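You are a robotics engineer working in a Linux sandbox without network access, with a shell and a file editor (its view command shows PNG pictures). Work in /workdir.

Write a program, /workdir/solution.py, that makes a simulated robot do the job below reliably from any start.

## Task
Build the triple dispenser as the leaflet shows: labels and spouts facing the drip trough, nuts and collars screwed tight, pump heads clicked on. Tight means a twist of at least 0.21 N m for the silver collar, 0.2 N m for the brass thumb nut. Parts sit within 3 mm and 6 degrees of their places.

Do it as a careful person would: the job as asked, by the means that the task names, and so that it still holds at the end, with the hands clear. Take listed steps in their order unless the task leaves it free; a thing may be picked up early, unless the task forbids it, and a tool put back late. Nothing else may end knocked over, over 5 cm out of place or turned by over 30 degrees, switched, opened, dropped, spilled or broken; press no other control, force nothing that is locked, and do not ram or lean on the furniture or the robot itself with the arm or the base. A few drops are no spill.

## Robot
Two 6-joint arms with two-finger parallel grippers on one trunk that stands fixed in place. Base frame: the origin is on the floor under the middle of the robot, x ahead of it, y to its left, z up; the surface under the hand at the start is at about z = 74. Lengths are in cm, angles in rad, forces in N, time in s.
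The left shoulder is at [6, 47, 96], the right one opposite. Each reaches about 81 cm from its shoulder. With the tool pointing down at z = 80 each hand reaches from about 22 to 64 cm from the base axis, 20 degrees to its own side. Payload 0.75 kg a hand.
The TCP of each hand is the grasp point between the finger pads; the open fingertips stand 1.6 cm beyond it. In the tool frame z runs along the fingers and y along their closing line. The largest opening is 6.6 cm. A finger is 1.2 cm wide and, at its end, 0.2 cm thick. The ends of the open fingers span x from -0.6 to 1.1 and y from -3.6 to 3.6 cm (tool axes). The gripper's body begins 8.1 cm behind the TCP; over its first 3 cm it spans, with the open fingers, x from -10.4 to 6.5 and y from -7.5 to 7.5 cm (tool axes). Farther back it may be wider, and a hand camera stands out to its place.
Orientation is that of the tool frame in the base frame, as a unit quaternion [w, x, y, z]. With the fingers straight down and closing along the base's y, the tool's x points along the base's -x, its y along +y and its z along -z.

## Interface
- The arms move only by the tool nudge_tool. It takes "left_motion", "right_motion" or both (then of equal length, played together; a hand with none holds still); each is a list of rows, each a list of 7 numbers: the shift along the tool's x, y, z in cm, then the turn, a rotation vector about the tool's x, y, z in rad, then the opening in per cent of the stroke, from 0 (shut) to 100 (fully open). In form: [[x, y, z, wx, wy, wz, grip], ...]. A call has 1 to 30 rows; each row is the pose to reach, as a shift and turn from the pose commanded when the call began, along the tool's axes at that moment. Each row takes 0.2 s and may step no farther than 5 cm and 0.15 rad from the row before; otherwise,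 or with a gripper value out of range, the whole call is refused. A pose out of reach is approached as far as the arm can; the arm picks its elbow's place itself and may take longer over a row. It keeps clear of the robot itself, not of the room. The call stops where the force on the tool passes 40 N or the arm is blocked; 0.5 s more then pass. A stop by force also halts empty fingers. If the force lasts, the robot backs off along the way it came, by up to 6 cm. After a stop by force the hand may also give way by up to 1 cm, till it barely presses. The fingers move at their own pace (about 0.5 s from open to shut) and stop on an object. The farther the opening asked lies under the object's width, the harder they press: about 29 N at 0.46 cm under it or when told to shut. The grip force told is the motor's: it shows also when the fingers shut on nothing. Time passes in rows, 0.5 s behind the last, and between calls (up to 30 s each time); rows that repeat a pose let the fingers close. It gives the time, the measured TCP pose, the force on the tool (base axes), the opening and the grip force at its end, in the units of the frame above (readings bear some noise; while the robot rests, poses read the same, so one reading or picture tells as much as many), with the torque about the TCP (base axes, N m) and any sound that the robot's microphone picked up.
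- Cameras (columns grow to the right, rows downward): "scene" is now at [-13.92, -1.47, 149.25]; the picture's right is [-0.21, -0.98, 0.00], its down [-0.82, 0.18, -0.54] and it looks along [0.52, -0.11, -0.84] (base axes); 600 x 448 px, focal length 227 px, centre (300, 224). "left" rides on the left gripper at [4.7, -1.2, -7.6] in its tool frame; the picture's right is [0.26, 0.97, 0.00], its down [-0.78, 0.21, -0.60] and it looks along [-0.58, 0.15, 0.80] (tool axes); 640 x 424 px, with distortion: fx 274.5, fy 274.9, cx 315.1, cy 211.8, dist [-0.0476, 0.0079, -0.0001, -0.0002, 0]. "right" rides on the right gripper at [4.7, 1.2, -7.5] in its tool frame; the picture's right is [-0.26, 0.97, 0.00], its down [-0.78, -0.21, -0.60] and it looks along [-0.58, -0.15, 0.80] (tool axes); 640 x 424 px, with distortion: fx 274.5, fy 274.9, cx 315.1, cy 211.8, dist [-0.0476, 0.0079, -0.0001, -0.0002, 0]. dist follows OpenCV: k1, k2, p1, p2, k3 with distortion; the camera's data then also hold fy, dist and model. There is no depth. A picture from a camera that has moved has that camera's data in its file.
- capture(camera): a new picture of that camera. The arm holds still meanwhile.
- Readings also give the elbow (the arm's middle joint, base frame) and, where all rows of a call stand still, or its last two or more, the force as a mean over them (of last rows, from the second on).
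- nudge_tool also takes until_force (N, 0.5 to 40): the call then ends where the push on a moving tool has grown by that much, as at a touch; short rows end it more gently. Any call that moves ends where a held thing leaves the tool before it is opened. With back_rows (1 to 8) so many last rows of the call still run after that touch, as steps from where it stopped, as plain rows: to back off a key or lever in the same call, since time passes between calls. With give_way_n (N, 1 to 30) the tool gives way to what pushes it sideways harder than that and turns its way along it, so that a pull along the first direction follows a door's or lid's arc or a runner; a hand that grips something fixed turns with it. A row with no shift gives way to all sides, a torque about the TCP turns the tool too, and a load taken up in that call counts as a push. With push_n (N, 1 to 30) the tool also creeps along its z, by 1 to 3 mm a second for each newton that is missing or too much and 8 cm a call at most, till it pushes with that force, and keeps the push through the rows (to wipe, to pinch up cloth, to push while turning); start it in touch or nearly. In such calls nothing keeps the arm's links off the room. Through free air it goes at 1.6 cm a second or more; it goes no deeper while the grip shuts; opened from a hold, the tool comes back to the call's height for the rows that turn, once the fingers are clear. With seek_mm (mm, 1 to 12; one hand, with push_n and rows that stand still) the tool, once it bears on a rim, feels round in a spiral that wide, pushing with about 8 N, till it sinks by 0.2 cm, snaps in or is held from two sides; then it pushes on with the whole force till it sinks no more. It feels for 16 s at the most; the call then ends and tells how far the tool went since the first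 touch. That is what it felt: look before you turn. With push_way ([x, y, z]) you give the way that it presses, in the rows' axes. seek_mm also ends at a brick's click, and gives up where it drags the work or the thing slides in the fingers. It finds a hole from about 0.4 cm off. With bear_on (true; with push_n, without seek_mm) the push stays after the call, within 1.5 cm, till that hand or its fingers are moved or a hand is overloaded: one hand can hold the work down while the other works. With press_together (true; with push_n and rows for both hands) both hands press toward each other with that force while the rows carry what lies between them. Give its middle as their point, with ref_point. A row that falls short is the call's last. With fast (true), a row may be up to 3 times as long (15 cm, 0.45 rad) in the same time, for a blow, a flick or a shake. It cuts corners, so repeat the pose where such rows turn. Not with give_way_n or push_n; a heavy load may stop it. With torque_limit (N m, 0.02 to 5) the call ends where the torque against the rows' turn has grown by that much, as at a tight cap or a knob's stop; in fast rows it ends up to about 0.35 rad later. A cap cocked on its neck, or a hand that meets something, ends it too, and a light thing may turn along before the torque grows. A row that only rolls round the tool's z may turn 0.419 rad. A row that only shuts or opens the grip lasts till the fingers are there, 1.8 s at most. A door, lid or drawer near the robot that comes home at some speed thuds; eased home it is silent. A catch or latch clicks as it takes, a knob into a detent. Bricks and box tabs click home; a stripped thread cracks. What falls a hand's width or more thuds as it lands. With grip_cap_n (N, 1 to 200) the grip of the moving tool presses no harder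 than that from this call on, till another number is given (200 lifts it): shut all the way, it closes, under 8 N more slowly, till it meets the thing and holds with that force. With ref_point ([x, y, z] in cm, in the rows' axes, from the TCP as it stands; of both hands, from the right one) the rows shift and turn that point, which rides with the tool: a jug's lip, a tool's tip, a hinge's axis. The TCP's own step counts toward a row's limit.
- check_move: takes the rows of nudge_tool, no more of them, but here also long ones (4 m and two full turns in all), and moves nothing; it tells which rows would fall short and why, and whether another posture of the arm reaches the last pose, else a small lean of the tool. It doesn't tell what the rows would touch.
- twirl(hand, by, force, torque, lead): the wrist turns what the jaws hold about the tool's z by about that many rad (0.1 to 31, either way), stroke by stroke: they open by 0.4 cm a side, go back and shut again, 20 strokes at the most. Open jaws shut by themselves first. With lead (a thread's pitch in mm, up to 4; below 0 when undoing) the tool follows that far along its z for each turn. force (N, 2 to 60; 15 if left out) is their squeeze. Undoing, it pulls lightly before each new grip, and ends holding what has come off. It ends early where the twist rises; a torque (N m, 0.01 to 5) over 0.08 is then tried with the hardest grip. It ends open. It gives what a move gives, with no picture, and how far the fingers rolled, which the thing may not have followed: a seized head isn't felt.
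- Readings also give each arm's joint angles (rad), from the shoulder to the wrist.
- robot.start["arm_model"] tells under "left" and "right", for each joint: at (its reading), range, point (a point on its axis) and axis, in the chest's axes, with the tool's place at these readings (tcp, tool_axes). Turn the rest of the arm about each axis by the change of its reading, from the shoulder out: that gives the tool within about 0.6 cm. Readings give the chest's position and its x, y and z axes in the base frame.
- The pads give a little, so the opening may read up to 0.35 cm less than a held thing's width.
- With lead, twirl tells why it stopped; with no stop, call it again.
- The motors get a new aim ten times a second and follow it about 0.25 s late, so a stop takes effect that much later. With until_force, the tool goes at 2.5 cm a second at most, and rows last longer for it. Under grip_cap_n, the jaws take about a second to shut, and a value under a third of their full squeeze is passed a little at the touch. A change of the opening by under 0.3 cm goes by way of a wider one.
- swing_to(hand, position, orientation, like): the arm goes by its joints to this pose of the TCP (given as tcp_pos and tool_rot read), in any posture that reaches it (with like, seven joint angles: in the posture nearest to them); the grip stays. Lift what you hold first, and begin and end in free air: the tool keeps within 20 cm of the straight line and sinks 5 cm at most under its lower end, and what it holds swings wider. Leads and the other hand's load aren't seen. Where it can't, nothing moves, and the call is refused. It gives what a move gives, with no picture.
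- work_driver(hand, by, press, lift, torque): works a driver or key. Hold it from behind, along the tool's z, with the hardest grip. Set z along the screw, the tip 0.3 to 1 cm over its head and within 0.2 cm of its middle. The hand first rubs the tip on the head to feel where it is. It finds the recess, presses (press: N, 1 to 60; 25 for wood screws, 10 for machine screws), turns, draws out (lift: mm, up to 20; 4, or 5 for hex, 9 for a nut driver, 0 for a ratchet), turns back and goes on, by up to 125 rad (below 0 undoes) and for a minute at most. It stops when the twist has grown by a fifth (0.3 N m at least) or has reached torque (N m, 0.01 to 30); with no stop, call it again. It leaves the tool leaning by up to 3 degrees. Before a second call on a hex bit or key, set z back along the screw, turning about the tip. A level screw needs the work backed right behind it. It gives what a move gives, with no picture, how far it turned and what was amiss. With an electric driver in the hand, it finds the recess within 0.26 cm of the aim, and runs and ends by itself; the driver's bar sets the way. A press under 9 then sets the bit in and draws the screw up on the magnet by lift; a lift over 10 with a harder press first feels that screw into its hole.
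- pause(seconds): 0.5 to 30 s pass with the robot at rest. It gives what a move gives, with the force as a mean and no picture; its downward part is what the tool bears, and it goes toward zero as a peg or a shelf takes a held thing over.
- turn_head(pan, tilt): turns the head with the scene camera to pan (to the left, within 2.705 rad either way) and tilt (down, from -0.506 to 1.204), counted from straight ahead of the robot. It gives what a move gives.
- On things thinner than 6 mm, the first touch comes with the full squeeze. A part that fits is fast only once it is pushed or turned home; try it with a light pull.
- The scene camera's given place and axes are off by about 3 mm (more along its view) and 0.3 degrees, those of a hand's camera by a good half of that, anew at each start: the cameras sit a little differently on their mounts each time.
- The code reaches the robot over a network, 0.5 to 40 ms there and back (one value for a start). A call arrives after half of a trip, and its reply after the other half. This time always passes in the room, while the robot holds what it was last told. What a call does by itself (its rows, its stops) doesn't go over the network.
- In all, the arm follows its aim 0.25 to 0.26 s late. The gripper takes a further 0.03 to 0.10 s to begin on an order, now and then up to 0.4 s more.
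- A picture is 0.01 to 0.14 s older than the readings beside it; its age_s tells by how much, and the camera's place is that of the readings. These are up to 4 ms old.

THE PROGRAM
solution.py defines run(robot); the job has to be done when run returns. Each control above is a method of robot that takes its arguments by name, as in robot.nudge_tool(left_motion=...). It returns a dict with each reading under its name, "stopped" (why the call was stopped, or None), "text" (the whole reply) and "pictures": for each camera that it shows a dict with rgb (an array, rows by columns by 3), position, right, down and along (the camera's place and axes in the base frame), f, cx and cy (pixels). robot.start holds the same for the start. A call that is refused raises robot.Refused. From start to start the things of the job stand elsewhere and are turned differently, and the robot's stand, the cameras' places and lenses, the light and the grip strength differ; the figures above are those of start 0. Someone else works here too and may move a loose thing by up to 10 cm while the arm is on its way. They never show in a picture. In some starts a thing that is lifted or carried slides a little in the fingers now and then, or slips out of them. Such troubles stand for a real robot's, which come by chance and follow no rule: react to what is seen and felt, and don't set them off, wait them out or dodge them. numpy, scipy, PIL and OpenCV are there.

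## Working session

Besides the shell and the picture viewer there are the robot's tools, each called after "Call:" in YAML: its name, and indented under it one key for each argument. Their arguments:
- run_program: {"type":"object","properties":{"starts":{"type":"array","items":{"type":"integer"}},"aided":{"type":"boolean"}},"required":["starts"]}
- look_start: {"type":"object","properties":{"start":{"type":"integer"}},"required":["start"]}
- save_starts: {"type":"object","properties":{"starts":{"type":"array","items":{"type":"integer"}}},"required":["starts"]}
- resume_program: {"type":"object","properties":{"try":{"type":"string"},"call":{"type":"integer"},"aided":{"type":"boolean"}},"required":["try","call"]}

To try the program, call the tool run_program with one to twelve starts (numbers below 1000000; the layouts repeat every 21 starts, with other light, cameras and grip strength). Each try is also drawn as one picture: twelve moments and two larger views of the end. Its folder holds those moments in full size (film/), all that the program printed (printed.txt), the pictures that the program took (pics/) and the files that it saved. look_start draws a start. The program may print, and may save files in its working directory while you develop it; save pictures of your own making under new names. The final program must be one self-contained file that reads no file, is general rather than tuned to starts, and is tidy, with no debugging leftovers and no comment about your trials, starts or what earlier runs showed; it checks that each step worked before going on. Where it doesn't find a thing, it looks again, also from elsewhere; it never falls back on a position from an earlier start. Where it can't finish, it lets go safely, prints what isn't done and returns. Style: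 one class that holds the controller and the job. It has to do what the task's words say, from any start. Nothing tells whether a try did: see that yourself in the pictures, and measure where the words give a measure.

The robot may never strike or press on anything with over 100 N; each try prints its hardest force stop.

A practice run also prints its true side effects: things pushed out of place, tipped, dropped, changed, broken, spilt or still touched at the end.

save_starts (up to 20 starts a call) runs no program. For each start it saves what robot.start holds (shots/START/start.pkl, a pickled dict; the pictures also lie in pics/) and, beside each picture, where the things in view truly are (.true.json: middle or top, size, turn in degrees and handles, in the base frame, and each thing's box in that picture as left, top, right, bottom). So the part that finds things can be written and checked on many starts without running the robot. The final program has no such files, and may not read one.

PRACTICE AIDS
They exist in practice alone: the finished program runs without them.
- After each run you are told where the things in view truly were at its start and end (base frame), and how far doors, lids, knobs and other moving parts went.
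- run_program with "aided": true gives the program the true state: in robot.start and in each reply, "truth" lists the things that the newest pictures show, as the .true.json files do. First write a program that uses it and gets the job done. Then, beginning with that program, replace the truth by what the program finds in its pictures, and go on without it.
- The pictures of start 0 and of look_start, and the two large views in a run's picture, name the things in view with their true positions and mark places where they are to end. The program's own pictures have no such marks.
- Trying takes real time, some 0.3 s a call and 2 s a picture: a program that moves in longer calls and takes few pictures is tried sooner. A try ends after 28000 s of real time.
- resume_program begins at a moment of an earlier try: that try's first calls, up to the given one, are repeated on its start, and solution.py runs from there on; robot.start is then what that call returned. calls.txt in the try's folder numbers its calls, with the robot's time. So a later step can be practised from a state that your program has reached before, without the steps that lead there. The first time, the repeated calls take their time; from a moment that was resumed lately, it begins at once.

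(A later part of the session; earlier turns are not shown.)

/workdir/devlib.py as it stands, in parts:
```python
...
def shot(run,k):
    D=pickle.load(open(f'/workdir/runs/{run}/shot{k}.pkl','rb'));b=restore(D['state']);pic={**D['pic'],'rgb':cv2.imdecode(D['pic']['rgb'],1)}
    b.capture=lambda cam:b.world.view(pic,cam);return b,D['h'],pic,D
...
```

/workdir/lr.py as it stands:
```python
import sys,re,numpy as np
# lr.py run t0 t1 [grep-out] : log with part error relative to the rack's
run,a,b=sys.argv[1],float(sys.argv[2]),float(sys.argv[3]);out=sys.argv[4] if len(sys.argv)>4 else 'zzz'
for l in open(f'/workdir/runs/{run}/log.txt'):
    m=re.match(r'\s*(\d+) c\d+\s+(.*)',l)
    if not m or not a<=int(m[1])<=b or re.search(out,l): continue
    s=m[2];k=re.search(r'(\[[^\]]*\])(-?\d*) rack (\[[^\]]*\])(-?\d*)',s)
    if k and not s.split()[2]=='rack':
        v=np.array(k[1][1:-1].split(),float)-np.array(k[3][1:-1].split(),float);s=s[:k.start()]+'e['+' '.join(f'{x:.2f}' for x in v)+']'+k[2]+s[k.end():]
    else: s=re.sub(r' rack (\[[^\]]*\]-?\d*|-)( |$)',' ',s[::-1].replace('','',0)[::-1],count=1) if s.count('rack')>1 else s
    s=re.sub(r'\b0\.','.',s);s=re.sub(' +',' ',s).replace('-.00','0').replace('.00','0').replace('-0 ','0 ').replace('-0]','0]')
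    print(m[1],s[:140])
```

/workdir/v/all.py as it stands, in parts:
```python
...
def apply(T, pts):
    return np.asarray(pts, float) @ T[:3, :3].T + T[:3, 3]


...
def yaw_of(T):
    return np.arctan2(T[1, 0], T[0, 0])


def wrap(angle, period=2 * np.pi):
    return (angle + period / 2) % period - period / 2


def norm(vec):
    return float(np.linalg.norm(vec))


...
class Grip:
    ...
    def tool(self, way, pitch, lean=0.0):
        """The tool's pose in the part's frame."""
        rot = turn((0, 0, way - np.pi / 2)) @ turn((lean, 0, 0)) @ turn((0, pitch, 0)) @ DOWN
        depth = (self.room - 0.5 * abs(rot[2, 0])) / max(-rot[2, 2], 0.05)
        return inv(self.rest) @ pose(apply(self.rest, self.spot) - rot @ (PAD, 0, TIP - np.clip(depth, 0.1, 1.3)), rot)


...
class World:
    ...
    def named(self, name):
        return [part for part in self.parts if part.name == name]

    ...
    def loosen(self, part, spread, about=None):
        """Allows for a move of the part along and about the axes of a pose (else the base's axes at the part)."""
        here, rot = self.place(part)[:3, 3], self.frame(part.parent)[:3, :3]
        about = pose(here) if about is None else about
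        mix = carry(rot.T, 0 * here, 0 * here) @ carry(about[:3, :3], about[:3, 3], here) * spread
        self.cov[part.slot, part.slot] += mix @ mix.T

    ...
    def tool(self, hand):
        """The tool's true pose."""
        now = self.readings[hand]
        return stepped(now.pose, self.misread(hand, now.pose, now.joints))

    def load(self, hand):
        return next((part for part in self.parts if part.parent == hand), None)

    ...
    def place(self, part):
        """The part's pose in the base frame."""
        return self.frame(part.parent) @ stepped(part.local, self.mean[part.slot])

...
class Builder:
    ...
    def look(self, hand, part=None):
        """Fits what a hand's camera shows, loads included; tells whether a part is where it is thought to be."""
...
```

```bash
cd /workdir; cat > t76.py <<'EOF'
import pickle,glob,sys,numpy as np,re
# last truth of each thing in each run
for run in sys.argv[1:]:
    ks=sorted(int(re.findall(r'shot(\d+)',f)[0]) for f in glob.glob(f'runs/{run}/shot*.pkl'))
    last={}
    for k in ks[::-1][:60]:
        for t in pickle.load(open(f'runs/{run}/shot{k}.pkl','rb'))['truth'] or []:
            if t['name'] in ('drip grid','drip trough','dispenser rack','lock bar') and t['name'] not in last: last[t['name']]=t
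    print(run,*[f"{n[-6:]} {t['foot_top_z']} {t['yaw']}" for n,t in sorted(last.items())])
EOF
python3 t76.py $(ls runs | grep '^023'); python3 - <<'EOF'
import pickle
for t in pickle.load(open('/workdir/runs/023_start49/shot47.pkl','rb'))['truth']:
    if 'drip' in t['name'] or 'rack' in t['name']: print(t)
EOF
```

```text
023_start34 r rack [74.0, 86.5] -90.0 p grid [75.2, 78.6] -90.0 trough [74.8, 77.4] 90.0 ck bar [84.8, 85.3] 90.0
023_start35 r rack [74.0, 86.5] -93.0 p grid [75.2, 78.6] -93.0 trough [74.8, 77.4] 88.0 ck bar [84.8, 85.3] -93.0
023_start36 r rack [74.0, 86.5] -89.0 p grid [75.2, 78.6] -89.0 trough [74.8, 77.4] -89.0 ck bar [74.0, 74.5] -88.0
023_start37 r rack [74.0, 86.5] -92.0 p grid [75.2, 78.6] -92.0 trough [74.8, 77.4] 88.0 ck bar [84.8, 85.3] -92.0
023_start38 r rack [74.0, 86.5] -92.0 p grid [75.2, 78.6] 87.0 trough [74.8, 77.4] -92.0 ck bar [84.8, 85.3] -92.0
023_start39 r rack [74.0, 86.5] -90.0 p grid [75.2, 78.6] -90.0 trough [74.8, 77.4] 90.0 ck bar [84.8, 85.3] -90.0
023_start40 r rack [74.0, 86.5] -93.0 p grid [75.2, 78.6] -93.0 trough [74.8, 77.4] -93.0 ck bar [84.8, 85.3] 87.0
023_start43 r rack [74.0, 86.5] -89.0 p grid [75.2, 78.6] -89.0 trough [74.8, 77.4] -89.0 ck bar [84.8, 85.3] -89.0
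023_start47 r rack [74.0, 86.5] -93.0 p grid [75.2, 78.6] 87.0 trough [74.8, 77.4] 87.0 ck bar [84.8, 85.3] 87.0
023_start49 r rack [74.0, 86.5] -88.0 p grid [75.2, 79.0] -88.0 trough [74.8, 77.4] 92.0 ck bar [84.8, 85.3] -88.0
{'name': 'dispenser rack', 'centre': [33.1, -6.8, 80.2], 'size': [29.6, 12.5, 12.5], 'yaw': -89.0, 'tilt': 0, 'foot_top_z': [74.0, 86.5]}
{'name': 'drip trough', 'centre': [29.7, -6.8, 76.1], 'size': [20.0, 3.6, 2.6], 'yaw': 91.0, 'tilt': 0, 'foot_top_z': [74.8, 77.4]}
{'name': 'drip grid', 'centre': [29.8, -6.5, 77.1], 'size': [19.0, 2.8, 3.4], 'yaw': -89.0, 'tilt': 1, 'foot_top_z': [75.2, 79.0]}
```

```bash
cd /workdir; for s in 35 43; do echo == $s; cat runs/023_start$s/printed.txt | cut -c1-1200; n=$(grep -n "== fit head" runs/023_start$s/log.txt | head -1 | cut -d: -f1); t=$(sed -n ${n}p runs/023_start$s/log.txt | awk '{print $1}'); python3 lr.py 023_start$s $t 9999 'aim|width|  in ' | cut -c1-120; done
```

```text
== 35
The dispenser is built.
>gr >tr >he >co D ^ ~ ~ ^ ~ ~ ~ ^ ~ ^ ~ ~ ^ ~ ^ ~ ~ ^ ~ <the trough does not go in> ~ ~ ^ ~ ^ ~ ~ ^ ~ ~ ~ ^ ~ ~ ~ ^ ~ <the trough does not go in> ^ ~ ~ ^ ~ ^ ~ ~ ^ ~ ^ t g b <the conditioner is not where it should be> seek:conditioner <the conditioner is not where it should be> seek:conditioner <the conditioner is not where it should be> seek:conditioner <the conditioner is not where it should be> seek:conditioner c s >sl s ~ s >ba b ~ ~ ~ n ~ n p p p ~ c c ~ c <the head slipped from the fingers> seek:head right:head >he seek:head right:head >he seek:head h h ! h | anchors 26 real 4715 cpu 404 MB 292
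2989 #356 l rack [.43 -.27 .05]0 h -.01
2989 #357 r None None rack [.44 -.27 .05]0 h -.01
2989 == fit head
2989 grasp head right 0 0 .0 [34.8 -46.6 74.0]
2997 #358 r head - rack [.44 -.27 .05]-0
2999 #359 r head - rack [.44 -.27 .05]-0
3006 ! /17 stopped in row 11 (right hand): the held thing left the tool; the commanded pose is now the measured one hear
3006 TROUBLE the head slipped from the fingers
3008 == seek head
3016 #361 sightings .47@[23.1 -19.8]t0 .40@[23.1 -23.4]t0 .34@[36.9 -38.5]t90
3024 #363 sightings .34@[27.4 -20.4]t90 .31@[30.6 -20.6]t90 .23@[22.7 -11.5]t0
3030 #365 sightings .30@[22.2 -19.6]t0 .29@[23.0 -16.4]t0
3043 #370 sightings 1.71@[48.2 -55.7]t180 1.11@[38.9 -5.9]t90 .92@[38.8 -13.4]t90
3053 #372 sightings 1.84@[48.3 -55.8]t180 .41@[49.7 -59.3]t180
3053 found [48.3 -55.8 76.0] -
3053 == right head
3053 grasp head right 35 8 2.8 [48.3 -55.8 76.0]
3060 #373 r head - rack [.45 -.22 .06]-0
3062 #374 r head - rack [.45 -.22 .06]-0
3074 #375 r head - rack [.45 -.22 .06]-0
3082 lower -.25 .09 F [0 0 1] TOUCH [-8 -3 8]
3088 down head [50.1 -20.3 74.0]
3088 == seek head
3096 #377 sightings 1.63@[50.3 -20.3]t90 10@[40.3 -6.8]t90 .87@[39.4 -16.7]t90
3106 #379 sightings 1.52@[50.2 -20.3]t90 .38@[52.7 -18.3]t0
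3106 found [50.8 -21.2 75.1] -
3106 == right head
3106 grasp head right 35 6 2.8 [50.8 -21.2 75.1]
3117 #380 r head - rack [.45 -.21 .06]-0
3119 #381 r head - rack [.45 -.21 .06]-0
3130 #382 r head - rack [.46 -.21 .06]-0
3137 lower -.25 -.10 F [2 0 0] TOUCH [-5 -2 5]
3140 down head [47.4 -18.0 74.0]
3140 == seek head
3149 #384 sightings 1.89@[47.6 -18.1]t0 1.02@[39.4 -15.2]t90 .98@[40.4 -5.4]t90
3161 #386 sightings 1.89@[47.5 -18.1]t0 .86@[38.7 -15.4]t90 .73@[39.5 -11.5]t90
3161 found [47.5 -18.1 74.0] -
3161 == fit head
3161 grasp head right 0 0 .0 [47.5 -18.1 74.0]
3167 #387 r head - rack [.45 -.20 .06]-0
3169 #388 r head - rack [.45 -.20 .06]-0
3182 #389 l head - rack [.49 -.23 .06]0 [-.25 .02 2.24][1.6 -.0 -2.3]
3182 #390 r head - rack [.49 -.23 .06]0 [-.11 0 2.20][2.3 -.7 .4]
3190 #391 l head - rack [.50 -.24 .06]0 [-.07 0 1.71][.7 -.0 -.4]
3190 #392 r head - rack [.50 -.24 .06]0 [-.06 0 1.71][.7 -.1 -.3]
3193 lower 1.25 [.06 .08 1.27][.2 -.2 -.0] F [1 1 2]
3196 ! unt=17.097686473666887 /7 heard: snap F [0 0 2] M-.02
3196 lower -.05 [.01 .03 -.09][-.0 -.1 -.0] F [0 0 2]
3198 lower -.35 [.01 .21 -.02][.5 -.1 -.0] F [-2 -1 -2] TOUCH [2 3 8]
3201 #393 r head - rack [.50 -.24 .06]-0
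3201 == fit head
3201 grasp head right 0 0 .0 [55.3 -45.5 74.0]
3208 #394 r head e[-.45 -.27 -.09]-0
3210 #395 r head e[-.44 -.28 -.09]-0
3227 #396 l head e[.28 .11 -.03]5 [.07 -.01 2.12][1.3 -4.5 5.9]
3227 #397 r head e[.12 .14 0]0 [-.10 .01 2.04][1.8 -.7 .5]
3231 #398 l head e[-.03 .05 -.01]-1 [-.04 .02 1.64][.2 .3 .1]
3231 #399 r head e[-.03 -.05 -.12]0 [-.05 .02 1.62][.2 .4 .1]
3234 lower 1.25 [.03 -.03 1.29][.1 .1 .1] F [2 2 2]
3236 lower -.05 [-.04 .02 .01][.1 .0 -.3] F [-1 -2 1]
3238 ! unt=20.067812927088653 /3 heard: snap F [2 2 9] M-.06
3238 lower -.35 [0 .21 -.13][.6 -.4 -.1] F [2 2 1] TOUCH [2 2 9]
3242 #400 r head e[.07 .04 .03]-0
3242 == fit head
3242 grasp head right 0 0 .0 [36.4 -38.3 73.9]
3248 #401 r head e[-.34 -.19 -.11]-1
3250 #402 r head e[-.35 -.21 -.11]-1
3268 lower 1.90 [-.01 -.04 1.80][-.0 -.0 .1] F [1 1 2]
3268 #403 l head e[.41 -.07 -.14]4 [.11 -.03 1.71][-1.5 -2.1 5.4]
3268 #404 r head e[.27 .04 -.12]-1 [-.03 .09 1.74][.4 .7 .7]
3274 #405 l head e[.20 .02 -.07]-1 [0 -.06 1.09][-.2 .2 -.3]
3274 #406 r head e[.21 .03 -.07]-1 [0 -.05 1.09][.0 .3 -.6]
3281 #407 r head e[.23 .05 -.04]-1 [.02 .10 1.81][.4 -.1 .4]
3285 lower 1.25 [-.02 0 1.26][-.0 -.0 .1] F [1 2 3]
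3287 lower .25 [-.04 .01 .22][-.0 -.0 .1] F [3 4 2]
3288 lower .25 [-.04 -.05 .14][-.1 .0 .1] F [0 1 0]
3289 lower .25 [-.01 -.03 .41][-.0 -.0 .1] F [1 3 1]
3292 #408 r head e[.23 -.10 -.05]-4
3292 press head
3297 #409 r head e[.23 -.09 -.04]-3
3303 ! unt=28.0 /7 heard: snap F [3 4 10] M00
3312 == end
== 43
The dispenser is built.
>gr >tr >he >co >co >nu >nu D D t g >bo b c s >sl s s D >ba ~ b <the nut is not where it should be> seek:nut >nu <the fingers do not get around the nut> ~ n n <the pump is not where it should be> seek:stand p p p ~ c c c ~ ! h h >he ~ ~ ! h | anchors 15 real 3457 cpu 398 MB 292
1994 #273 l rack [.32 -.25 .02]0 h .20
1994 #274 r None None rack [.33 -.25 .02]0 h .19
1994 == fit head
1994 grasp head right 0 0 .0 [62.8 -45.0 74.0]
2002 #275 r head e[-.12 .05 -.05]-0
2005 #276 r head e[-.11 .05 -.05]-1
2019 #277 l head e[.14 .12 .07]3 [.02 .18 2.30][2.5 -3.7 1.3]
2019 #278 r head e[.02 .06 .07]0 [-.10 .12 2.20][3.2 -1.5 -1.4]
2026 #279 l head e[.01 .02 .01]0 [-.03 0 1.65][.4 .1 -.5]
2026 #280 r head e[-.14 -.12 -.11]0 [-.07 -.03 1.63][.4 .2 -.3]
2030 #281 r head e[-.06 -.07 -.02]-1 [.03 .02 1.71][.4 .2 -1.5]
2036 lower 1.25 [.13 .04 1.18][.1 -.1 -.2] F [0 1 1]
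2044 lower -.05 [.29 .16 .75][.5 -.5 -.0] F [0 1 1] TOUCH [-1 -2 12]
2052 wiggle .25 .4 [0 .16 .43][.5 -.1 -.0]
2054 lower -.05 [.13 .13 -.01][.0 -.1 -.1] F [-1 0 3]
2056 lower -.35 [.18 .17 0][.4 -.4 -.1] F [3 3 0]
2059 #282 r head e[-.04 -.03 -.02]-2
2059 press head
2062 #283 r head e[-.04 -.03 -.02]-2
2070 ! unt=20.07331738186984 /6 heard: snap F [-1 -1 10] M0.03
2072 == fit head
2072 grasp head right 7 0 .3 [41.5 -27.0 73.9]
2083 #284 r head e[-.10 -.09 -.08]0
2086 #285 r head e[-.09 -.10 -.08]0
2102 #286 l head e[-.11 .02 .07]-8 [.02 .07 2.20][2.4 2.1 -6.9]
2102 #287 r head e[-.04 .01 .04]-2 [.09 .06 2.18][2.3 1.0 -1.6]
2110 #288 l head e[.01 -.02 .11]-2 [.03 .05 1.84][.4 -.1 -.3]
2110 #289 r head e[-.01 .01 .13]-1 [.02 .09 1.86][.2 -.1 .2]
2114 #290 r head e[.07 .04 .12]-2 [0 .02 1.75][.1 .1 -.1]
2116 lower 1.25 [.03 .10 1.32][.3 .0 -.0] F [-1 -2 2]
2122 lower -.05 [.05 .09 .09][.1 -.2 .2] F [0 0 3]
2124 ! unt=19.57572973666215 /3 heard: snap F [0 1 8] M00
2125 lower -.35 [.13 .25 -.01][.5 -.4 .3] F [2 4 4] TOUCH [0 1 8]
2128 #291 r head e[.03 .03 .07]0
2128 == fit head
2128 grasp head right 42 2 6.9 [71.1 -21.4 73.9]
2137 #292 r head - rack [.28 -.20 .02]0
2140 #293 r head - rack [.28 -.20 .02]0
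2149 #294 r head - rack [.28 -.20 .02]0
2154 lower -.25 -.03 F [2 0 1] TOUCH [-4 0 5]
2158 down head [62.6 -40.4 74.0]
2158 grasp head right 0 0 .0 [62.6 -40.4 74.0]
2164 #295 r head - rack [.28 -.20 .02]0
2167 #296 r head - rack [.28 -.20 .02]0
2193 lower 1.90 [-.06 .12 2.06][.3 -.2 .2] F [4 6 0]
2193 #297 l head - rack [.35 -.21 .02]0 [-.13 .13 2.06][.3 -.2 .3]
2193 #298 r head - rack [.34 -.21 .02]0 [-.45 .14 1.72][-.1 4.4 -6.9]
2200 #299 l head - rack [.32 -.19 .02]0 [.07 -.03 1.57][.1 .1 -.2]
2200 #300 r head - rack [.33 -.20 .02]0 [-.01 .04 1.51][.2 .4 -.0]
2205 lower 1.25 [.11 .02 1.29][.2 -.1 .0] F [3 5 1]
2212 lower .25 [.17 .08 .60][.5 -.4 -.2] F [-1 -1 0] TOUCH [2 2 9]
2221 wiggle .25 .4 [-.07 .15 .05][-.0 -.1 .3]
2222 lower .25 [-.11 .09 .32][-.1 .1 -.2] F [4 5 0]
2223 lower .25 [-.09 .19 .31][.2 -.2 -.0] F [4 7 1]
2224 #301 l head - rack [.34 -.19 .02]0 [.06 .18 1.59][-.2 2.1 -7.2]
2224 #302 r head - rack [.34 -.18 .02]0 [-.17 .13 1.71][.1 3.1 -15.0]
2237 #303 l head - rack [.37 -.18 .02]0 [-.10 -.20 1.63][-.6 .0 -.4]
2237 #304 r head - rack [.35 -.17 .02]0 [-.08 -.17 1.63][-.7 .1 -.3]
2241 #305 r head - rack [.34 -.17 .02]0 [-.02 -.06 1.79][-.4 -.0 -.0]
2244 lower 1.25 [.06 .17 1.58][.3 -.4 .0] F [3 3 1]
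2251 lower .25 [.03 .16 .68][.6 -.3 -.1] F [-2 -4 4]
2252 lower .25 [.04 .19 .68][.5 -.3 .2] F [-1 -1 4]
2263 wiggle .4 .4 [-.01 .23 .08][.2 -.3 .0]
2264 lower .25 [-.14 .02 .04][-.2 .1 .1] F [3 4 -1]
2265 lower .25 [-.18 -.04 .10][-.4 .2 .1] F [-2 -2 -2]
2268 #306 r head - rack [.35 -.13 .02]0
2268 press head
2276 #307 r head - rack [.35 -.10 .02]0
2284 ! unt=28.0 /9 heard: snap F [5 7 5] M0.01
2294 == end
```

```bash
cd /workdir; cat src/f_world.py
```

```text
# ------------------------------------------------------------------ the gripper's shape

def finger_hulls(width):
    """Blade and knuckle of both fingers as hulls of points, in the tool's frame."""
    blade = [(x, y, 1.58 - d) for d in (0, 4.5) for x in (-0.17 - 0.357 * d, 0.8 + 0.205 * d)
             for y in (0.098 * d, 0.24 + 0.424 * d)]
    side = [(1.8 + 0.97 * np.cos(a), -4.52 + 0.97 * np.sin(a)) for a in np.arange(12) * np.pi / 6]
    knuckle = [(x, y, z) for x, z in side + [(-1.78, -2.9), (-2.5, -5.5), (1.42, -7.2)] for y in (0.58, 2.75)]
    return [(np.array(hull) + (0, width / 2, 0)) * (1, sign, 1) for hull in (blade, knuckle) for sign in (1, -1)]


def finger_edges(width):
    shape = Shape()
    for sign in (1, -1):
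        y = width / 2
        shape.line((-0.237, sign * (y + 0.02), 1.375), (-1.237, sign * (y + 0.294), -1.425), pitch=0.2)
        shape.line((0.843, sign * (y + 0.324), 1.375), (1.253, sign * (y + 1.172), -0.625), pitch=0.15)
        shape.line((0, sign * y, 1.575), (0.65, sign * y, 1.575), pitch=0.08)
    return shape


GRIPPER = Shape().filler(-3, 3, -8.5, 8.5, -11.5, -6.5).filler(-11.8, 7.2, -3.2, 3.2, -15, -7).round(0, 0, 4.5, -24, -11)
FINGERS = Shape().filler(-2.5, 2.8, -6.1, 6.1, -7, -2).filler(-1.5, 1.5, -4.8, 4.8, -2, TIP)
SWEPT = Shape().round(0, 0, 11, -24, -7).round(0, 0, 5.5, -7, TIP)
LINK = Shape().round(0, 0, 5.5, -5, 35)


class Reading:
    """What one arm's motors tell."""

    def __init__(self, hand, reply):
        w, x, y, z = reply[hand + "_tool_rot"]
        self.pose = pose(reply[hand + "_tcp_pos"], Rotation.from_quat([x, y, z, w]).as_matrix())
        coarse, fine = joints_of(hand, reply[hand + "_joint angles"]), joints_for(hand, self.pose)
        self.joints = fine if fine is not None and np.abs(fine - coarse).max() < 0.1 else coarse
        self.width = reply[hand + "_grip_width"]
        self.force = np.array(reply[hand + "_ft_force"], float)


# ------------------------------------------------------------------ where things are

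HANDS = ("left", "right")
JOINT_ERROR = np.array([0.03, 0.025, 0.03, 0.05, 0.04, 0.045])
OTHER_ERROR = np.r_[[0.2] * 3, [0.005] * 3, [0.005] * 9, [0.00012] * 9]
DRIFT = np.r_[[0.07] * 3, [0.003] * 3]
STANDING = (0.5, 0.5, 0.01, 0.001, 0.001, 0.05)
FALLEN = (0.5, 0.5, 0.08, 0.05, 0.05, 0.08)
SEATED = (0.08, 0.08, 0.03, 0.004, 0.004, 0.015)


class Part:
    """A thing, at a pose on its parent: the table (None), another part, or a hand's name."""

    def __init__(self, kind, slot):
        self.kind, self.name, self.shape, self.slot = kind, kind.name, kind.shape, slot
        self.parent, self.local = None, np.eye(4)
        self.faces = np.zeros(4)
        self.origin = self.seat = self.grip = None
        self.fitted, self.dropped, self.turned = False, False, 0.0


def carry(rot, origin, pivot):
    """Takes a step along the axes rot about origin to the base's axes and another pivot."""
    out = np.zeros((6, 6))
    out[:3, :3] = out[3:, 3:] = rot
    out[:3, 3:] = np.cross(rot.T, pivot - origin).T
    return out


class World:
    """A Kalman filter over the parts' poses, the cameras' mounts and the errors of the arms' readings."""

    def __init__(self):
        self.parts, self.readings, self.table, self.creams, self.steps = [], {}, None, {}, {}
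        self.mean, self.cov = np.zeros(0), np.zeros((0, 0))
        self.error = {hand: self.new_slot(np.r_[JOINT_ERROR, OTHER_ERROR, DRIFT]) for hand in HANDS}
        for hand, slot in self.error.items():
            shift = jacobian(hand, joints_for(hand, pose((42, 0.45 * SHOULDER[hand][1], 90), DOWN)))[:3]
            joints = slice(slot.start, slot.start + 6)
            self.cov[joints, joints] = np.linalg.inv(np.diag(JOINT_ERROR ** -2) + shift.T @ shift / 0.5 ** 2)
        self.mount = {hand: self.new_slot([0.15] * 3 + [0.003] * 3) for hand in HANDS}
        self.mount["scene"] = self.new_slot([0.3, 0.3, 0.5] + [0.005] * 3)

    def new_slot(self, spread):
        start = len(self.mean)
        self.mean = np.r_[self.mean, np.zeros(len(spread))]
        self.cov = np.pad(self.cov, (0, len(spread)))
        self.cov[start:, start:] = np.diag(np.square(spread))
        return slice(start, len(self.mean))

    def add(self, kind, T, parent=None, spread=STANDING):
        part = Part(kind, self.new_slot(np.zeros(6)))
        self.parts.append(part)
        self.put(part, T, parent, spread)
        return part

    def from_edge(self, spots):
        """How far spots (x, y) lie inside the table's edge."""
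        middle = self.table.mean(0)
        halves = (self.table[1:3] - self.table[:2]) / 2
        return np.minimum(*(norm(half) - np.abs((spots - middle) @ half) / norm(half) for half in halves))

    def named(self, name):
        return [part for part in self.parts if part.name == name]

    def family(self, part):
        """The part and all that rides on it."""
        return [part] + [kin for child in self.parts if child.parent is part for kin in self.family(child)]

    def put(self, part, T, parent=None, spread=STANDING):
        """Forgets where a part was; it is now at the base pose T, riding on parent."""
        part.parent, part.local = parent, inv(self.frame(parent)) @ T
        self.mean[part.slot] = 0
        self.cov[part.slot, :] = self.cov[:, part.slot] = 0
        self.loosen(part, spread)

    def loosen(self, part, spread, about=None):
        """Allows for a move of the part along and about the axes of a pose (else the base's axes at the part)."""
        here, rot = self.place(part)[:3, 3], self.frame(part.parent)[:3, :3]
        about = pose(here) if about is None else about
        mix = carry(rot.T, 0 * here, 0 * here) @ carry(about[:3, :3], about[:3, 3], here) * spread
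        self.cov[part.slot, part.slot] += mix @ mix.T

    def note(self, hand, reading):
        """Takes an arm's new reading; the part of its error that is bound to the posture fades."""
        if hand in self.readings:
            moved = gap(self.readings[hand].pose, reading.pose)
            kept = np.exp(-norm(moved[:3]) / 30 - norm(moved[3:]) / 1.5)
            drift = slice(self.error[hand].stop - 6, self.error[hand].stop)
            self.mean[drift] *= kept
            self.cov[drift, :] *= kept
            self.cov[:, drift] *= kept
            self.cov[drift, drift] += np.diag((1 - kept ** 2) * DRIFT ** 2)
        self.readings[hand] = reading

    @contextmanager
    def looking_back(self):
        """Lets earlier views set the arms' readings back for a while."""
        latest = dict(self.readings)
        yield
        for hand, reading in latest.items():
            self.note(hand, reading)

    @staticmethod
    def error_basis(hand, T):
        """The tool's step for each error of the arm other than its joints' offsets."""
        away = T[:3, 3] - (42, 0.45 * SHOULDER[hand][1], 85)
        return np.hstack([np.eye(6), np.kron(np.eye(6), away), np.eye(6)])

    def misread(self, hand, T, joints):
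        """The step from a pose as read, at these joints, to the true one."""
        error = self.mean[self.error[hand]]
        key = hand, T.tobytes(), error.tobytes()
        if key not in self.steps:
            if len(self.steps) > 200:
                self.steps.clear()
            self.steps[key] = gap(tool_at(hand, joints), tool_at(hand, joints + error[:6])) + self.error_basis(hand, T) @ error[6:]
        return self.steps[key]

    def tool(self, hand):
        """The tool's true pose."""
        now = self.readings[hand]
        return stepped(now.pose, self.misread(hand, now.pose, now.joints))

    def load(self, hand):
        return next((part for part in self.parts if part.parent == hand), None)

    def arm(self, hand):
        """Shapes and poses of an arm's fingers, gripper, forearm, upper arm and load."""
        q, tool, part = self.readings[hand].joints, self.tool(hand), self.load(hand)
        upper = pose(SHOULDER[hand], turn((0, 0, q[0])) @ turn((0, q[1] + CRANK, 0)))
        fore = upper @ pose(UPPER * UP, turn((0, q[2] - CRANK, 0)))
        return [(FINGERS, tool), (GRIPPER, tool), (LINK, fore), (LINK, upper)] + ([(part.shape, self.place(part))] if part else [])

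    def as_read(self, hand, T):
        """What the arm will read when the tool truly is at T."""
        error = self.mean[self.error[hand]]
        joints = joints_for(hand, within_reach(hand, stepped(T, -self.error_basis(hand, T) @ error[6:])))
        return tool_at(hand, joints - error[:6])

    def frame(self, parent):
        if parent is None:
            return np.eye(4)
        return self.tool(parent) if parent in HANDS else self.place(parent)

    def place(self, part):
        """The part's pose in the base frame."""
        return self.frame(part.parent) @ stepped(part.local, self.mean[part.slot])

    def sway(self, body, pivot):
        """The step of a part or tool about a pivot for each change of the filter's state."""
        out = np.zeros((6, len(self.mean)))
        while isinstance(body, Part):
            out[:, body.slot] = carry(self.frame(body.parent)[:3, :3], self.place(body)[:3, 3], pivot)
            body = body.parent
        if body is not None:
            now = self.readings[body]
            slopes = np.hstack([jacobian(body, now.joints), self.error_basis(body, now.pose)])
            out[:, self.error[body]] = carry(np.eye(3), now.pose[:3, 3], pivot) @ slopes
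        return out

    def aim(self, view):
        """Gives the view its true pose; returns the camera's step for each change of the state."""
        slot = self.mount[view.camera]
        if view.camera == "scene":
            view.T, rot, out = stepped(view.given, self.mean[slot]), np.eye(3), self.sway(None, None)
        else:
            if self.readings[view.camera] is not view.reading:
                self.note(view.camera, view.reading)
            tool = self.tool(view.camera)
            view.T, rot = tool @ stepped(inv(view.reading.pose) @ view.given, self.mean[slot]), tool[:3, :3]
            out = self.sway(view.camera, view.T[:3, 3])
        out[:, slot] = carry(rot, np.zeros(3), np.zeros(3))
        return out

    def view(self, picture, camera):
        """The picture as a view, with the arms masked."""
        view = View(picture, camera, self.readings.get(camera))
        self.aim(view)
        for hand in HANDS:
            now = self.readings[hand]
            if hand == camera:
                for hull in finger_hulls(now.width):
                    view.cover(view.free, apply(self.tool(hand), hull), 0, 3)
            else:
                for hull in finger_hulls(now.width):
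                    view.cover(view.free, apply(self.tool(hand), hull * (1.1, 1.05, 1) + (0, 0, 0.2)), 0, 1)
                for shape, T in self.arm(hand)[1:4]:
                    for corners in shape.corners:
                        view.cover(view.free, apply(T, corners), 0)
        if camera not in self.creams:
            self.creams[camera] = view.table_colour()
        view.cream = self.creams[camera]
        return view

    def blockers(self, view, part=None, T=None, shape=None):
        """The other parts that may hide some of a part, or of a shape at T."""
        def cone(shape, T):
            corners = apply(T, shape.corners.reshape(-1, 3)) - view.T[:3, 3]
            rays = corners / np.linalg.norm(corners, axis=1, keepdims=True)
            middle = rays.mean(0) / norm(rays.mean(0))
            return middle, np.arccos(np.clip((rays @ middle).min(), -1, 1))

        way, width = cone(shape or part.shape, self.place(part) if T is None else T)
        others = [(other.shape, self.place(other)) for other in self.parts if other is not part]
        cones = [cone(*other) for other in others]
        return [other for other, (axis, half) in zip(others, cones) if way @ axis > np.cos(min(width + half, 3))]

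    def learn_mount(self, picture, hand):
        """Finds how the camera sits on the gripper from the edges of the open fingers."""
        view = View(picture, hand, self.readings[hand])
        given, step = inv(view.reading.pose) @ view.given, np.zeros(6)
        prior = np.diag(np.r_[[0.15] * 3, [0.003] * 3] ** -2)
        for reach in (14, 10, 7, 4, 3, 2):
            view.T = stepped(given, step)
            points, pixels, normals, weights = outline(view, finger_edges(view.reading.width), np.eye(4))
            offsets, clear = view.nearest_edges(pixels, normals, reach)
            sides = np.array([view.sample(view.level, pixels + (offsets + k)[:, None] * normals) for k in (-3, 3)])
            weights = 0.3 * clear * (sides.max(0) > 1.4 * sides.min(0)) / (1 + (offsets / (0.5 * reach)) ** 2) ** 2
            slope = -pull(view, points, normals, view.T[:3, 3])
            known = slope.T @ (slope * weights[:, None]) + prior
            step = step + np.linalg.solve(known, slope.T @ (weights * offsets) - prior @ step)
        slot = self.mount[hand]
        self.mean[slot], self.cov[slot, slot] = step, np.linalg.inv(known)

    def register(self, view, parts, span=0.05):
        """Hints for parts that all seem shifted because the camera is turned by up to span."""
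        self.aim(view)
        eye, step = view.T[:3, 3], np.zeros(6)
        for cell, count in ((0.007, int(span / 0.007)), (0.0035, 3)):
            edges = {part: outline(view, part.shape, stepped(self.place(part), step, eye)) for part in parts}
            parts = [part for part in parts if edges[part][3].sum() > 5]
            if not parts:
                return []
            turns = [(np.r_[0, 0, 0, axis * cell * gain], count // fewer)
                     for axis, gain, fewer in zip(view.T[:3, :3].T, (1, 1, 2), (1, 1, 3))]
            score, more = match(view, [np.concatenate(e) for e in zip(*(edges[part] for part in parts))], turns, eye)
            step = step + more
        return [(part, stepped(self.place(part), step, eye)) for part in parts] if score > 0.3 else []

    def probe(self, view, part):
        """Score and pose at which a part is best seen, of the poses that the doubt about it allows."""
        T, eye = self.place(part), view.T[:3, 3]
        pivot = apply(T, part.grip.spot)
        sway = self.sway(part, pivot) - carry(np.eye(3), eye, pivot) @ self.aim(view)
        doubt = np.linalg.cholesky(sway @ self.cov @ sway.T)
        points, _, normals, weights = edges = outline(view, part.shape, T, self.blockers(view, part))
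        if weights.sum() < 4:
            return 0.0, T
        slope = pull(view, points, normals, pivot) @ doubt * np.sqrt(weights / weights.sum())[:, None]
        _, pixels, ways = np.linalg.svd(slope, full_matrices=False)
        counts = np.minimum(np.round(3.3 * pixels), (11, 7, 4, 2, 1, 0)[:len(pixels)]).astype(int)
        score, step = match(view, edges, [(doubt @ way * 3 / max(count, 1), count) for way, count in zip(ways, counts)], pivot)
        return score, stepped(T, step, pivot)

    def observe(self, view, parts, hints=()):
        """Fits the edges of the parts to the view; hints are (part, pose at which it seems to be).

        Gives for each part in view the share of its edges that were found and their weight.
        """
        camera = self.aim(view)
        start = self.mean.copy()
        if hints:
            terms = []
            for part, seems in hints:
                T = self.place(part)
                points, _, normals, weights = outline(view, part.shape, seems)
                slope = pull(view, points, normals, view.T[:3, 3])
                offsets = slope @ carry(np.eye(3), T[:3, 3], view.T[:3, 3]) @ gap(T, seems)
                terms.append((self.sway(part, view.T[:3, 3]) - camera, slope, offsets, weights * 20 / (weights.sum() + 20)))
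            self.weigh(terms, start)
        edges, found, terms = {}, {}, []
        for turn_no, limit in enumerate((6, 4, 3, 2, 1.6)):
            camera, eye, terms = self.aim(view), view.T[:3, 3], []
            for part in parts:
                T = self.place(part)
                if turn_no in (0, 2):
                    points, _, normals, weights = outline(view, part.shape, T)
                    if weights.sum() >= 3:
                        points, _, normals, weights = outline(view, part.shape, T, self.blockers(view, part))
                    some = slice(None, None, 1 + len(points) // 250)
                    edges[part] = apply(inv(T), points[some]), normals[some], weights[some] * some.step
                local, normals, weights = edges[part]
                if weights.sum() < 3:
                    continue
                points = apply(T, local)
                slope, sway = pull(view, points, normals, eye), self.sway(part, eye) - camera
                scale = view.focal[0] / norm(points.mean(0) - eye)
                doubt = np.sqrt(np.median(((slope @ (sway @ self.cov @ sway.T)) * slope).sum(1)))
                reach = float(np.clip(2.5 * doubt, 1.6, limit * max(1, scale / 16)))
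                offsets, clear = view.nearest_edges(view.project(points), normals, reach)
                good = weights * clear / (1 + (offsets / (0.55 * reach)) ** 2) ** 2
                found[part] = good.sum() / weights.sum(), weights.sum()
                if found[part][0] > (0.1 if turn_no < 3 else 0.25):
                    noise = 0.35 ** 2 + (0.015 * scale) ** 2
                    terms.append((sway, slope, offsets, good / noise * 25 / (good.sum() + 25)))
            gain = self.weigh(terms, start)
        if terms:
            self.cov = self.cov - gain
            self.cov = (self.cov + self.cov.T) / 2
        for part in self.parts:
            part.local = stepped(part.local, self.mean[part.slot])
            self.mean[part.slot] = 0
        self.aim(view)
        return found

    def read_labels(self, view):
        """Gathers for each side of each bottle how much it looks like the label, against the plain band under it."""
        across, up = (axis.ravel() for axis in np.meshgrid(np.linspace(-1.3, 1.3, 5), (1.0, 1.7, 3.6, 4.4, 5.2, 6.0, 6.8)))
        for part in self.parts:
            if part.name not in BOTTLES:
                continue
            for side, T in enumerate(spins(self.place(part), 4)):
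                points = apply(T, np.c_[across, np.full(across.size, -2.62), up])
                way = view.T[:3, 3] - points.mean(0)
                facing = -T[:3, 1] @ way / norm(way)
                shown = view.shows(view.project(points)) & (apply(inv(view.T), points)[:, 2] > 2)
                if facing < 0.2 or not shown.any():
                    continue
                for shape, at in self.blockers(view, part):
                    shown &= ~shape.hides(apply(inv(at), view.T[:3, 3]), apply(inv(at), points), -0.2)
                blue = view.sample(view.tint, view.project(points)) @ (0, -1, 1)
                patch, band = blue[shown & (up > 2)], blue[shown & (up < 2)]
                if len(patch) > 7 and len(band) > 2:
                    lighter = np.median(patch) - np.median(band)
                    label = -0.15 - lighter if part.kind.paint == "white" else lighter - 0.42
                    part.faces[side] += np.clip(label / 0.25, -1, 1) * min(facing * shown.mean() * view.focal[0] / norm(way) / 2, 1)

    def weigh(self, terms, start):
        """One step of the filter from the state start; gives what it would take off the covariance."""
        if not terms:
            self.mean = start.copy()
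            return None
        sway = np.vstack([term[0] for term in terms])
        known = block_diag(*(slope.T @ (slope * weights[:, None]) for _, slope, _, weights in terms))
        push = np.concatenate([slope.T @ (weights * offsets) for _, slope, offsets, weights in terms])
        spread = self.cov @ sway.T
        gain = np.linalg.solve((np.eye(len(known)) + known @ sway @ spread).T, spread.T).T
        self.mean = start + gain @ (push + known @ sway @ (self.mean - start))
        return gain @ known @ spread.T
```

```bash
cd /workdir; cat > t77.py <<'EOF'
from devlib import *
import re,sys
for run in sys.argv[1:]:
  L=open(f'runs/{run}/log.txt').read().split('\n');ks=[]
  for i,l in enumerate(L[:-1]):
    m=re.search(r'#(\d+) [lr] +head',l)
    if m and re.search('== |press',L[i+1]) : ks.append(int(m[1]))
  for k in ks:
    b,h,pic,D=shot(run,k);W=b.world
    heads=[p for p in W.named('head') if isinstance(p.parent,Part)]
    if not heads: continue
    head=min(heads,key=lambda p:norm(W.place(p)[:3,3]-W.tool(h)[:3,3]))
    tr=[t for t in D['truth'] if t['name']=='black pump head' and norm(np.array(t['centre'])-apply(W.place(head),head.shape.middle))<2.5]
    rk=[t for t in D['truth'] if t['name']=='dispenser rack']
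    W.loosen(head,(0,0,0.1,0,0,0.1));ok=b.look(h,head)
    print(run,k,ok,f'yaw {np.degrees(wrap(yaw_of(W.place(head))-yaw_of(W.place(b.rack)))):.1f}',f'z {W.place(head)[2,3]-W.place(head.parent)[2,3]-14.95:.2f}','true',tr and (tr[0]['yaw']-rk[0]['yaw'],tr[0]['foot_top_z']))
EOF
OMP_NUM_THREADS=1 python3 t77.py 023_start34 023_start35 023_start37 023_start39 023_start40 023_start43 023_start49
```

```text
023_start34 260 True yaw -1.2 z -0.08 true (0.0, [89.7, 91.8])
023_start34 268 True yaw -0.5 z 0.05 true (0.0, [89.7, 91.8])
023_start34 280 True yaw -1.1 z 0.03 true []
023_start35 393 True yaw 1.2 z 0.01 true []
023_start35 400 True yaw -1.7 z -0.08 true (-1.0, [89.7, 91.8])
023_start35 408 True yaw 8.0 z 0.19 true (9.0, [89.8, 91.9])
023_start37 261 True yaw -1.9 z -0.06 true (-1.0, [89.7, 91.8])
023_start37 269 True yaw -1.2 z 0.06 true []
023_start37 277 True yaw 2.4 z 0.07 true (2.0, [89.8, 91.9])
023_start39 267 True yaw -0.7 z 0.02 true []
023_start39 275 True yaw -1.4 z -0.14 true (-1.0, [89.7, 91.8])
023_start39 282 True yaw -0.1 z 0.02 true (-1.0, [89.7, 91.8])
023_start40 248 True yaw 0.2 z 0.01 true (1.0, [89.7, 91.8])
023_start40 256 True yaw -0.9 z 0.09 true []
023_start40 264 True yaw -1.6 z 0.02 true (-2.0, [89.8, 91.9])
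023_start43 282 True yaw 5.7 z 0.04 true (7.0, [89.8, 91.9])
023_start43 291 True yaw 2.5 z 0.00 true (2.0, [89.7, 91.8])
023_start43 306 True yaw -2.1 z 0.07 true []
023_start49 265 True yaw -0.8 z -0.05 true (-1.0, [89.7, 91.8])
023_start49 272 True yaw 0.8 z -0.01 true (1.0, [89.7, 91.8])
```

```bash
cd /workdir; grep -h "heard.*pop" runs/*/log.txt | cut -c1-200 | head -20; grep -l "heard.*pop" runs/*/log.txt; cat exp/h1.py exp/r5.py
```

```text
 1840 c1135      ! gri=200 /3  heard: pop F [-2 -3 -0] M-0.03
 1797 c1141      ! gri=200 /3  heard: pop F [1 2 -1] M-0.01
runs/018_start27/log.txt
runs/018_start29/log.txt
class H(Dev):
    def lower(s,part,T,height,*a,**o):
        if part.name=='head' and s.seat and s.seat.clicks and sum(p.fitted for p in s.world.named('head'))==2: height=max(height,.25)
        return super().lower(part,T,height,*a,**o)
def run(robot):
    b=H(robot);guarded(b,b.work)
def steps(b):
    b.take_stock(b.survey());b.mark('stock');W=b.world;rack=b.rack
    pickle.dump([(p.name,W.place(p),p.faces) for p in W.parts]+[('table',W.table,0)],open('world.pkl','wb'))
    def t(f,*a):
        try: f(*a)
        except Trouble as e:
            b.say('FAIL',e);b.short.append('FAIL '+str(e))
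            b.lost.clear()
            for h in HANDS:
                if W.load(h): p=W.load(h);b.release(p,W.place(p))
                elif b.grip[h]==0: b.set_grip(h,W.readings[h].width+1.2)
                b.rise(h)
    def tell(h):
        b.capture(h)
        for x in b.robot.truth or []:
            if x['name']=='lock bar': b.say('  TRUE bar',x['centre'],x['yaw'],x['foot_top_z'],'F',f1(W.readings[h].force))
    b.stand_at=W.place(W.named('stand')[0]);deck=11.2
    bar,rest=W.named('bar')[0],W.named('rest')[0]
    def resttest():
        src=b.source(rest);hold=best_hold(holds_of(rest.kind),[src])[1]
        if hold is None: raise Trouble('no rest hold')
        h=hold.hand;chk=b.check;b.check=lambda hand,part:b.look(hand,bar)
        rel=inv(W.place(bar))@W.place(rest)
        def chk2(hand,part): b.look(hand,bar);W.put(rest,W.place(bar)@rel)
        b.check=chk2
        try: b.grasp(rest,hold,src,False)
        finally: b.check=chk
        tell(h);W.put(bar,W.place(bar),rest,SEATED)
        d=SHOULDER[h]-W.place(rest)[:3,3];d[2]=0;d*=4/norm(d);T0=W.tool(h)
        b.follow(h,[shifted(T0,d*k/4+.15*UP) for k in(1,2,3,4)],.4,False,until_force=30)
        b.say('  moved',f1(gap(T0,W.tool(h))[:3],2));tell(h);now=W.place(rest)
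        b.release(rest,standing(*now[:2,3],yaw_of(now)));W.put(bar,W.place(bar));b.rise(h);tell(h);W.loosen(bar,(.5,.5,0,0,0,.1));b.check(h,bar);W.put(rest,W.place(bar)@rel)
    t(resttest)
    def bartest(x):
        kind=Kind('bar',bar.shape,'steel',[1.8],2,[Grip((k*x,0,.3),-.5,4.3,ACROSS,1.6,(0,-8,8)) for k in(-1,1)])
        src=b.source(bar);hold=best_hold(holds_of(kind),[src])[1]
        if hold is None: raise Trouble(f'no hold at {x}')
        bar.kind.grips=list(bar.kind.grips)+[hold.grip];h=hold.hand
        b.grasp(bar,hold,src,False);tell(h);T0=W.tool(h);P=W.place(bar)
        b.rise(h,2.5);tell(h);b.robot.pause(seconds=3);tell(h)
        b.sink(h,[shifted(T0,UP*z) for z in(1,0)],.3,0,False);tell(h)
        b.release(bar,P);b.rise(h);tell(h);W.loosen(bar,(.5,.5,0,0,0,.1));b.check(h,bar)
    t(bartest,3.5);t(bartest,7);t(bartest,12)
    seats=[Seat(rack,(x,ROW,deck),[ROD_TOP-deck],.82,.125) for x in(-ROD,ROD)]
    seat=min(seats,key=lambda s:min(norm(b.seat_of(s)[:2,3]-SHOULDER[h][:2]) for h in HANDS))
    nut=min(W.named('nut'),key=lambda p:abs(W.place(p)[1,3]-b.seat_of(seat)[1,3]))
    t(b.persist,b.fit,nut,seat)
    def stairs():
        h=min(HANDS,key=lambda hand:norm(b.seat_of(seat)[:2,3]-SHOULDER[hand][:2])-5*(hand=='right'))
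        b.travel(h,b.around(h,nut,-1,HOVER));b.look(h);b.sink(h,[b.around(h,nut,-1,a) for a in(2.8,0)],.5);b.look(h)
        for sign in(1,-1):
            b.settle(h,b.around(h,nut,b.joints(h)[5]),np.zeros(3));b.set_grip(h,0);q0=b.joints(h)[5];out=[]
            for k in range(24 if sign>0 else 14):
                r=b.send(h,[np.eye(6)[5]*.02*sign],grip_cap_n=200);out.append(f"{b.joints(h)[5]-q0:.3f}/{(W.tool(h)[:3,2]@r[h+'_wrist_torque']):.2f}"+'L'*bool(r['stopped']))
            b.say('STAIRS',*out,'w',W.readings[h].width);b.set_grip(h,4.1);b.anchor(h);b.look(h)
        b.settle(h,b.around(h,nut,b.joints(h)[5]),np.zeros(3))
        b.take(b.robot.twirl(hand=h,by=2.0,force=20,torque=.25,lead=1.25));b.anchor(h);b.look(h);b.rise(h)
    t(stairs)
def run(robot):
    b=Dev(robot);guarded(b,lambda:steps(b))
```

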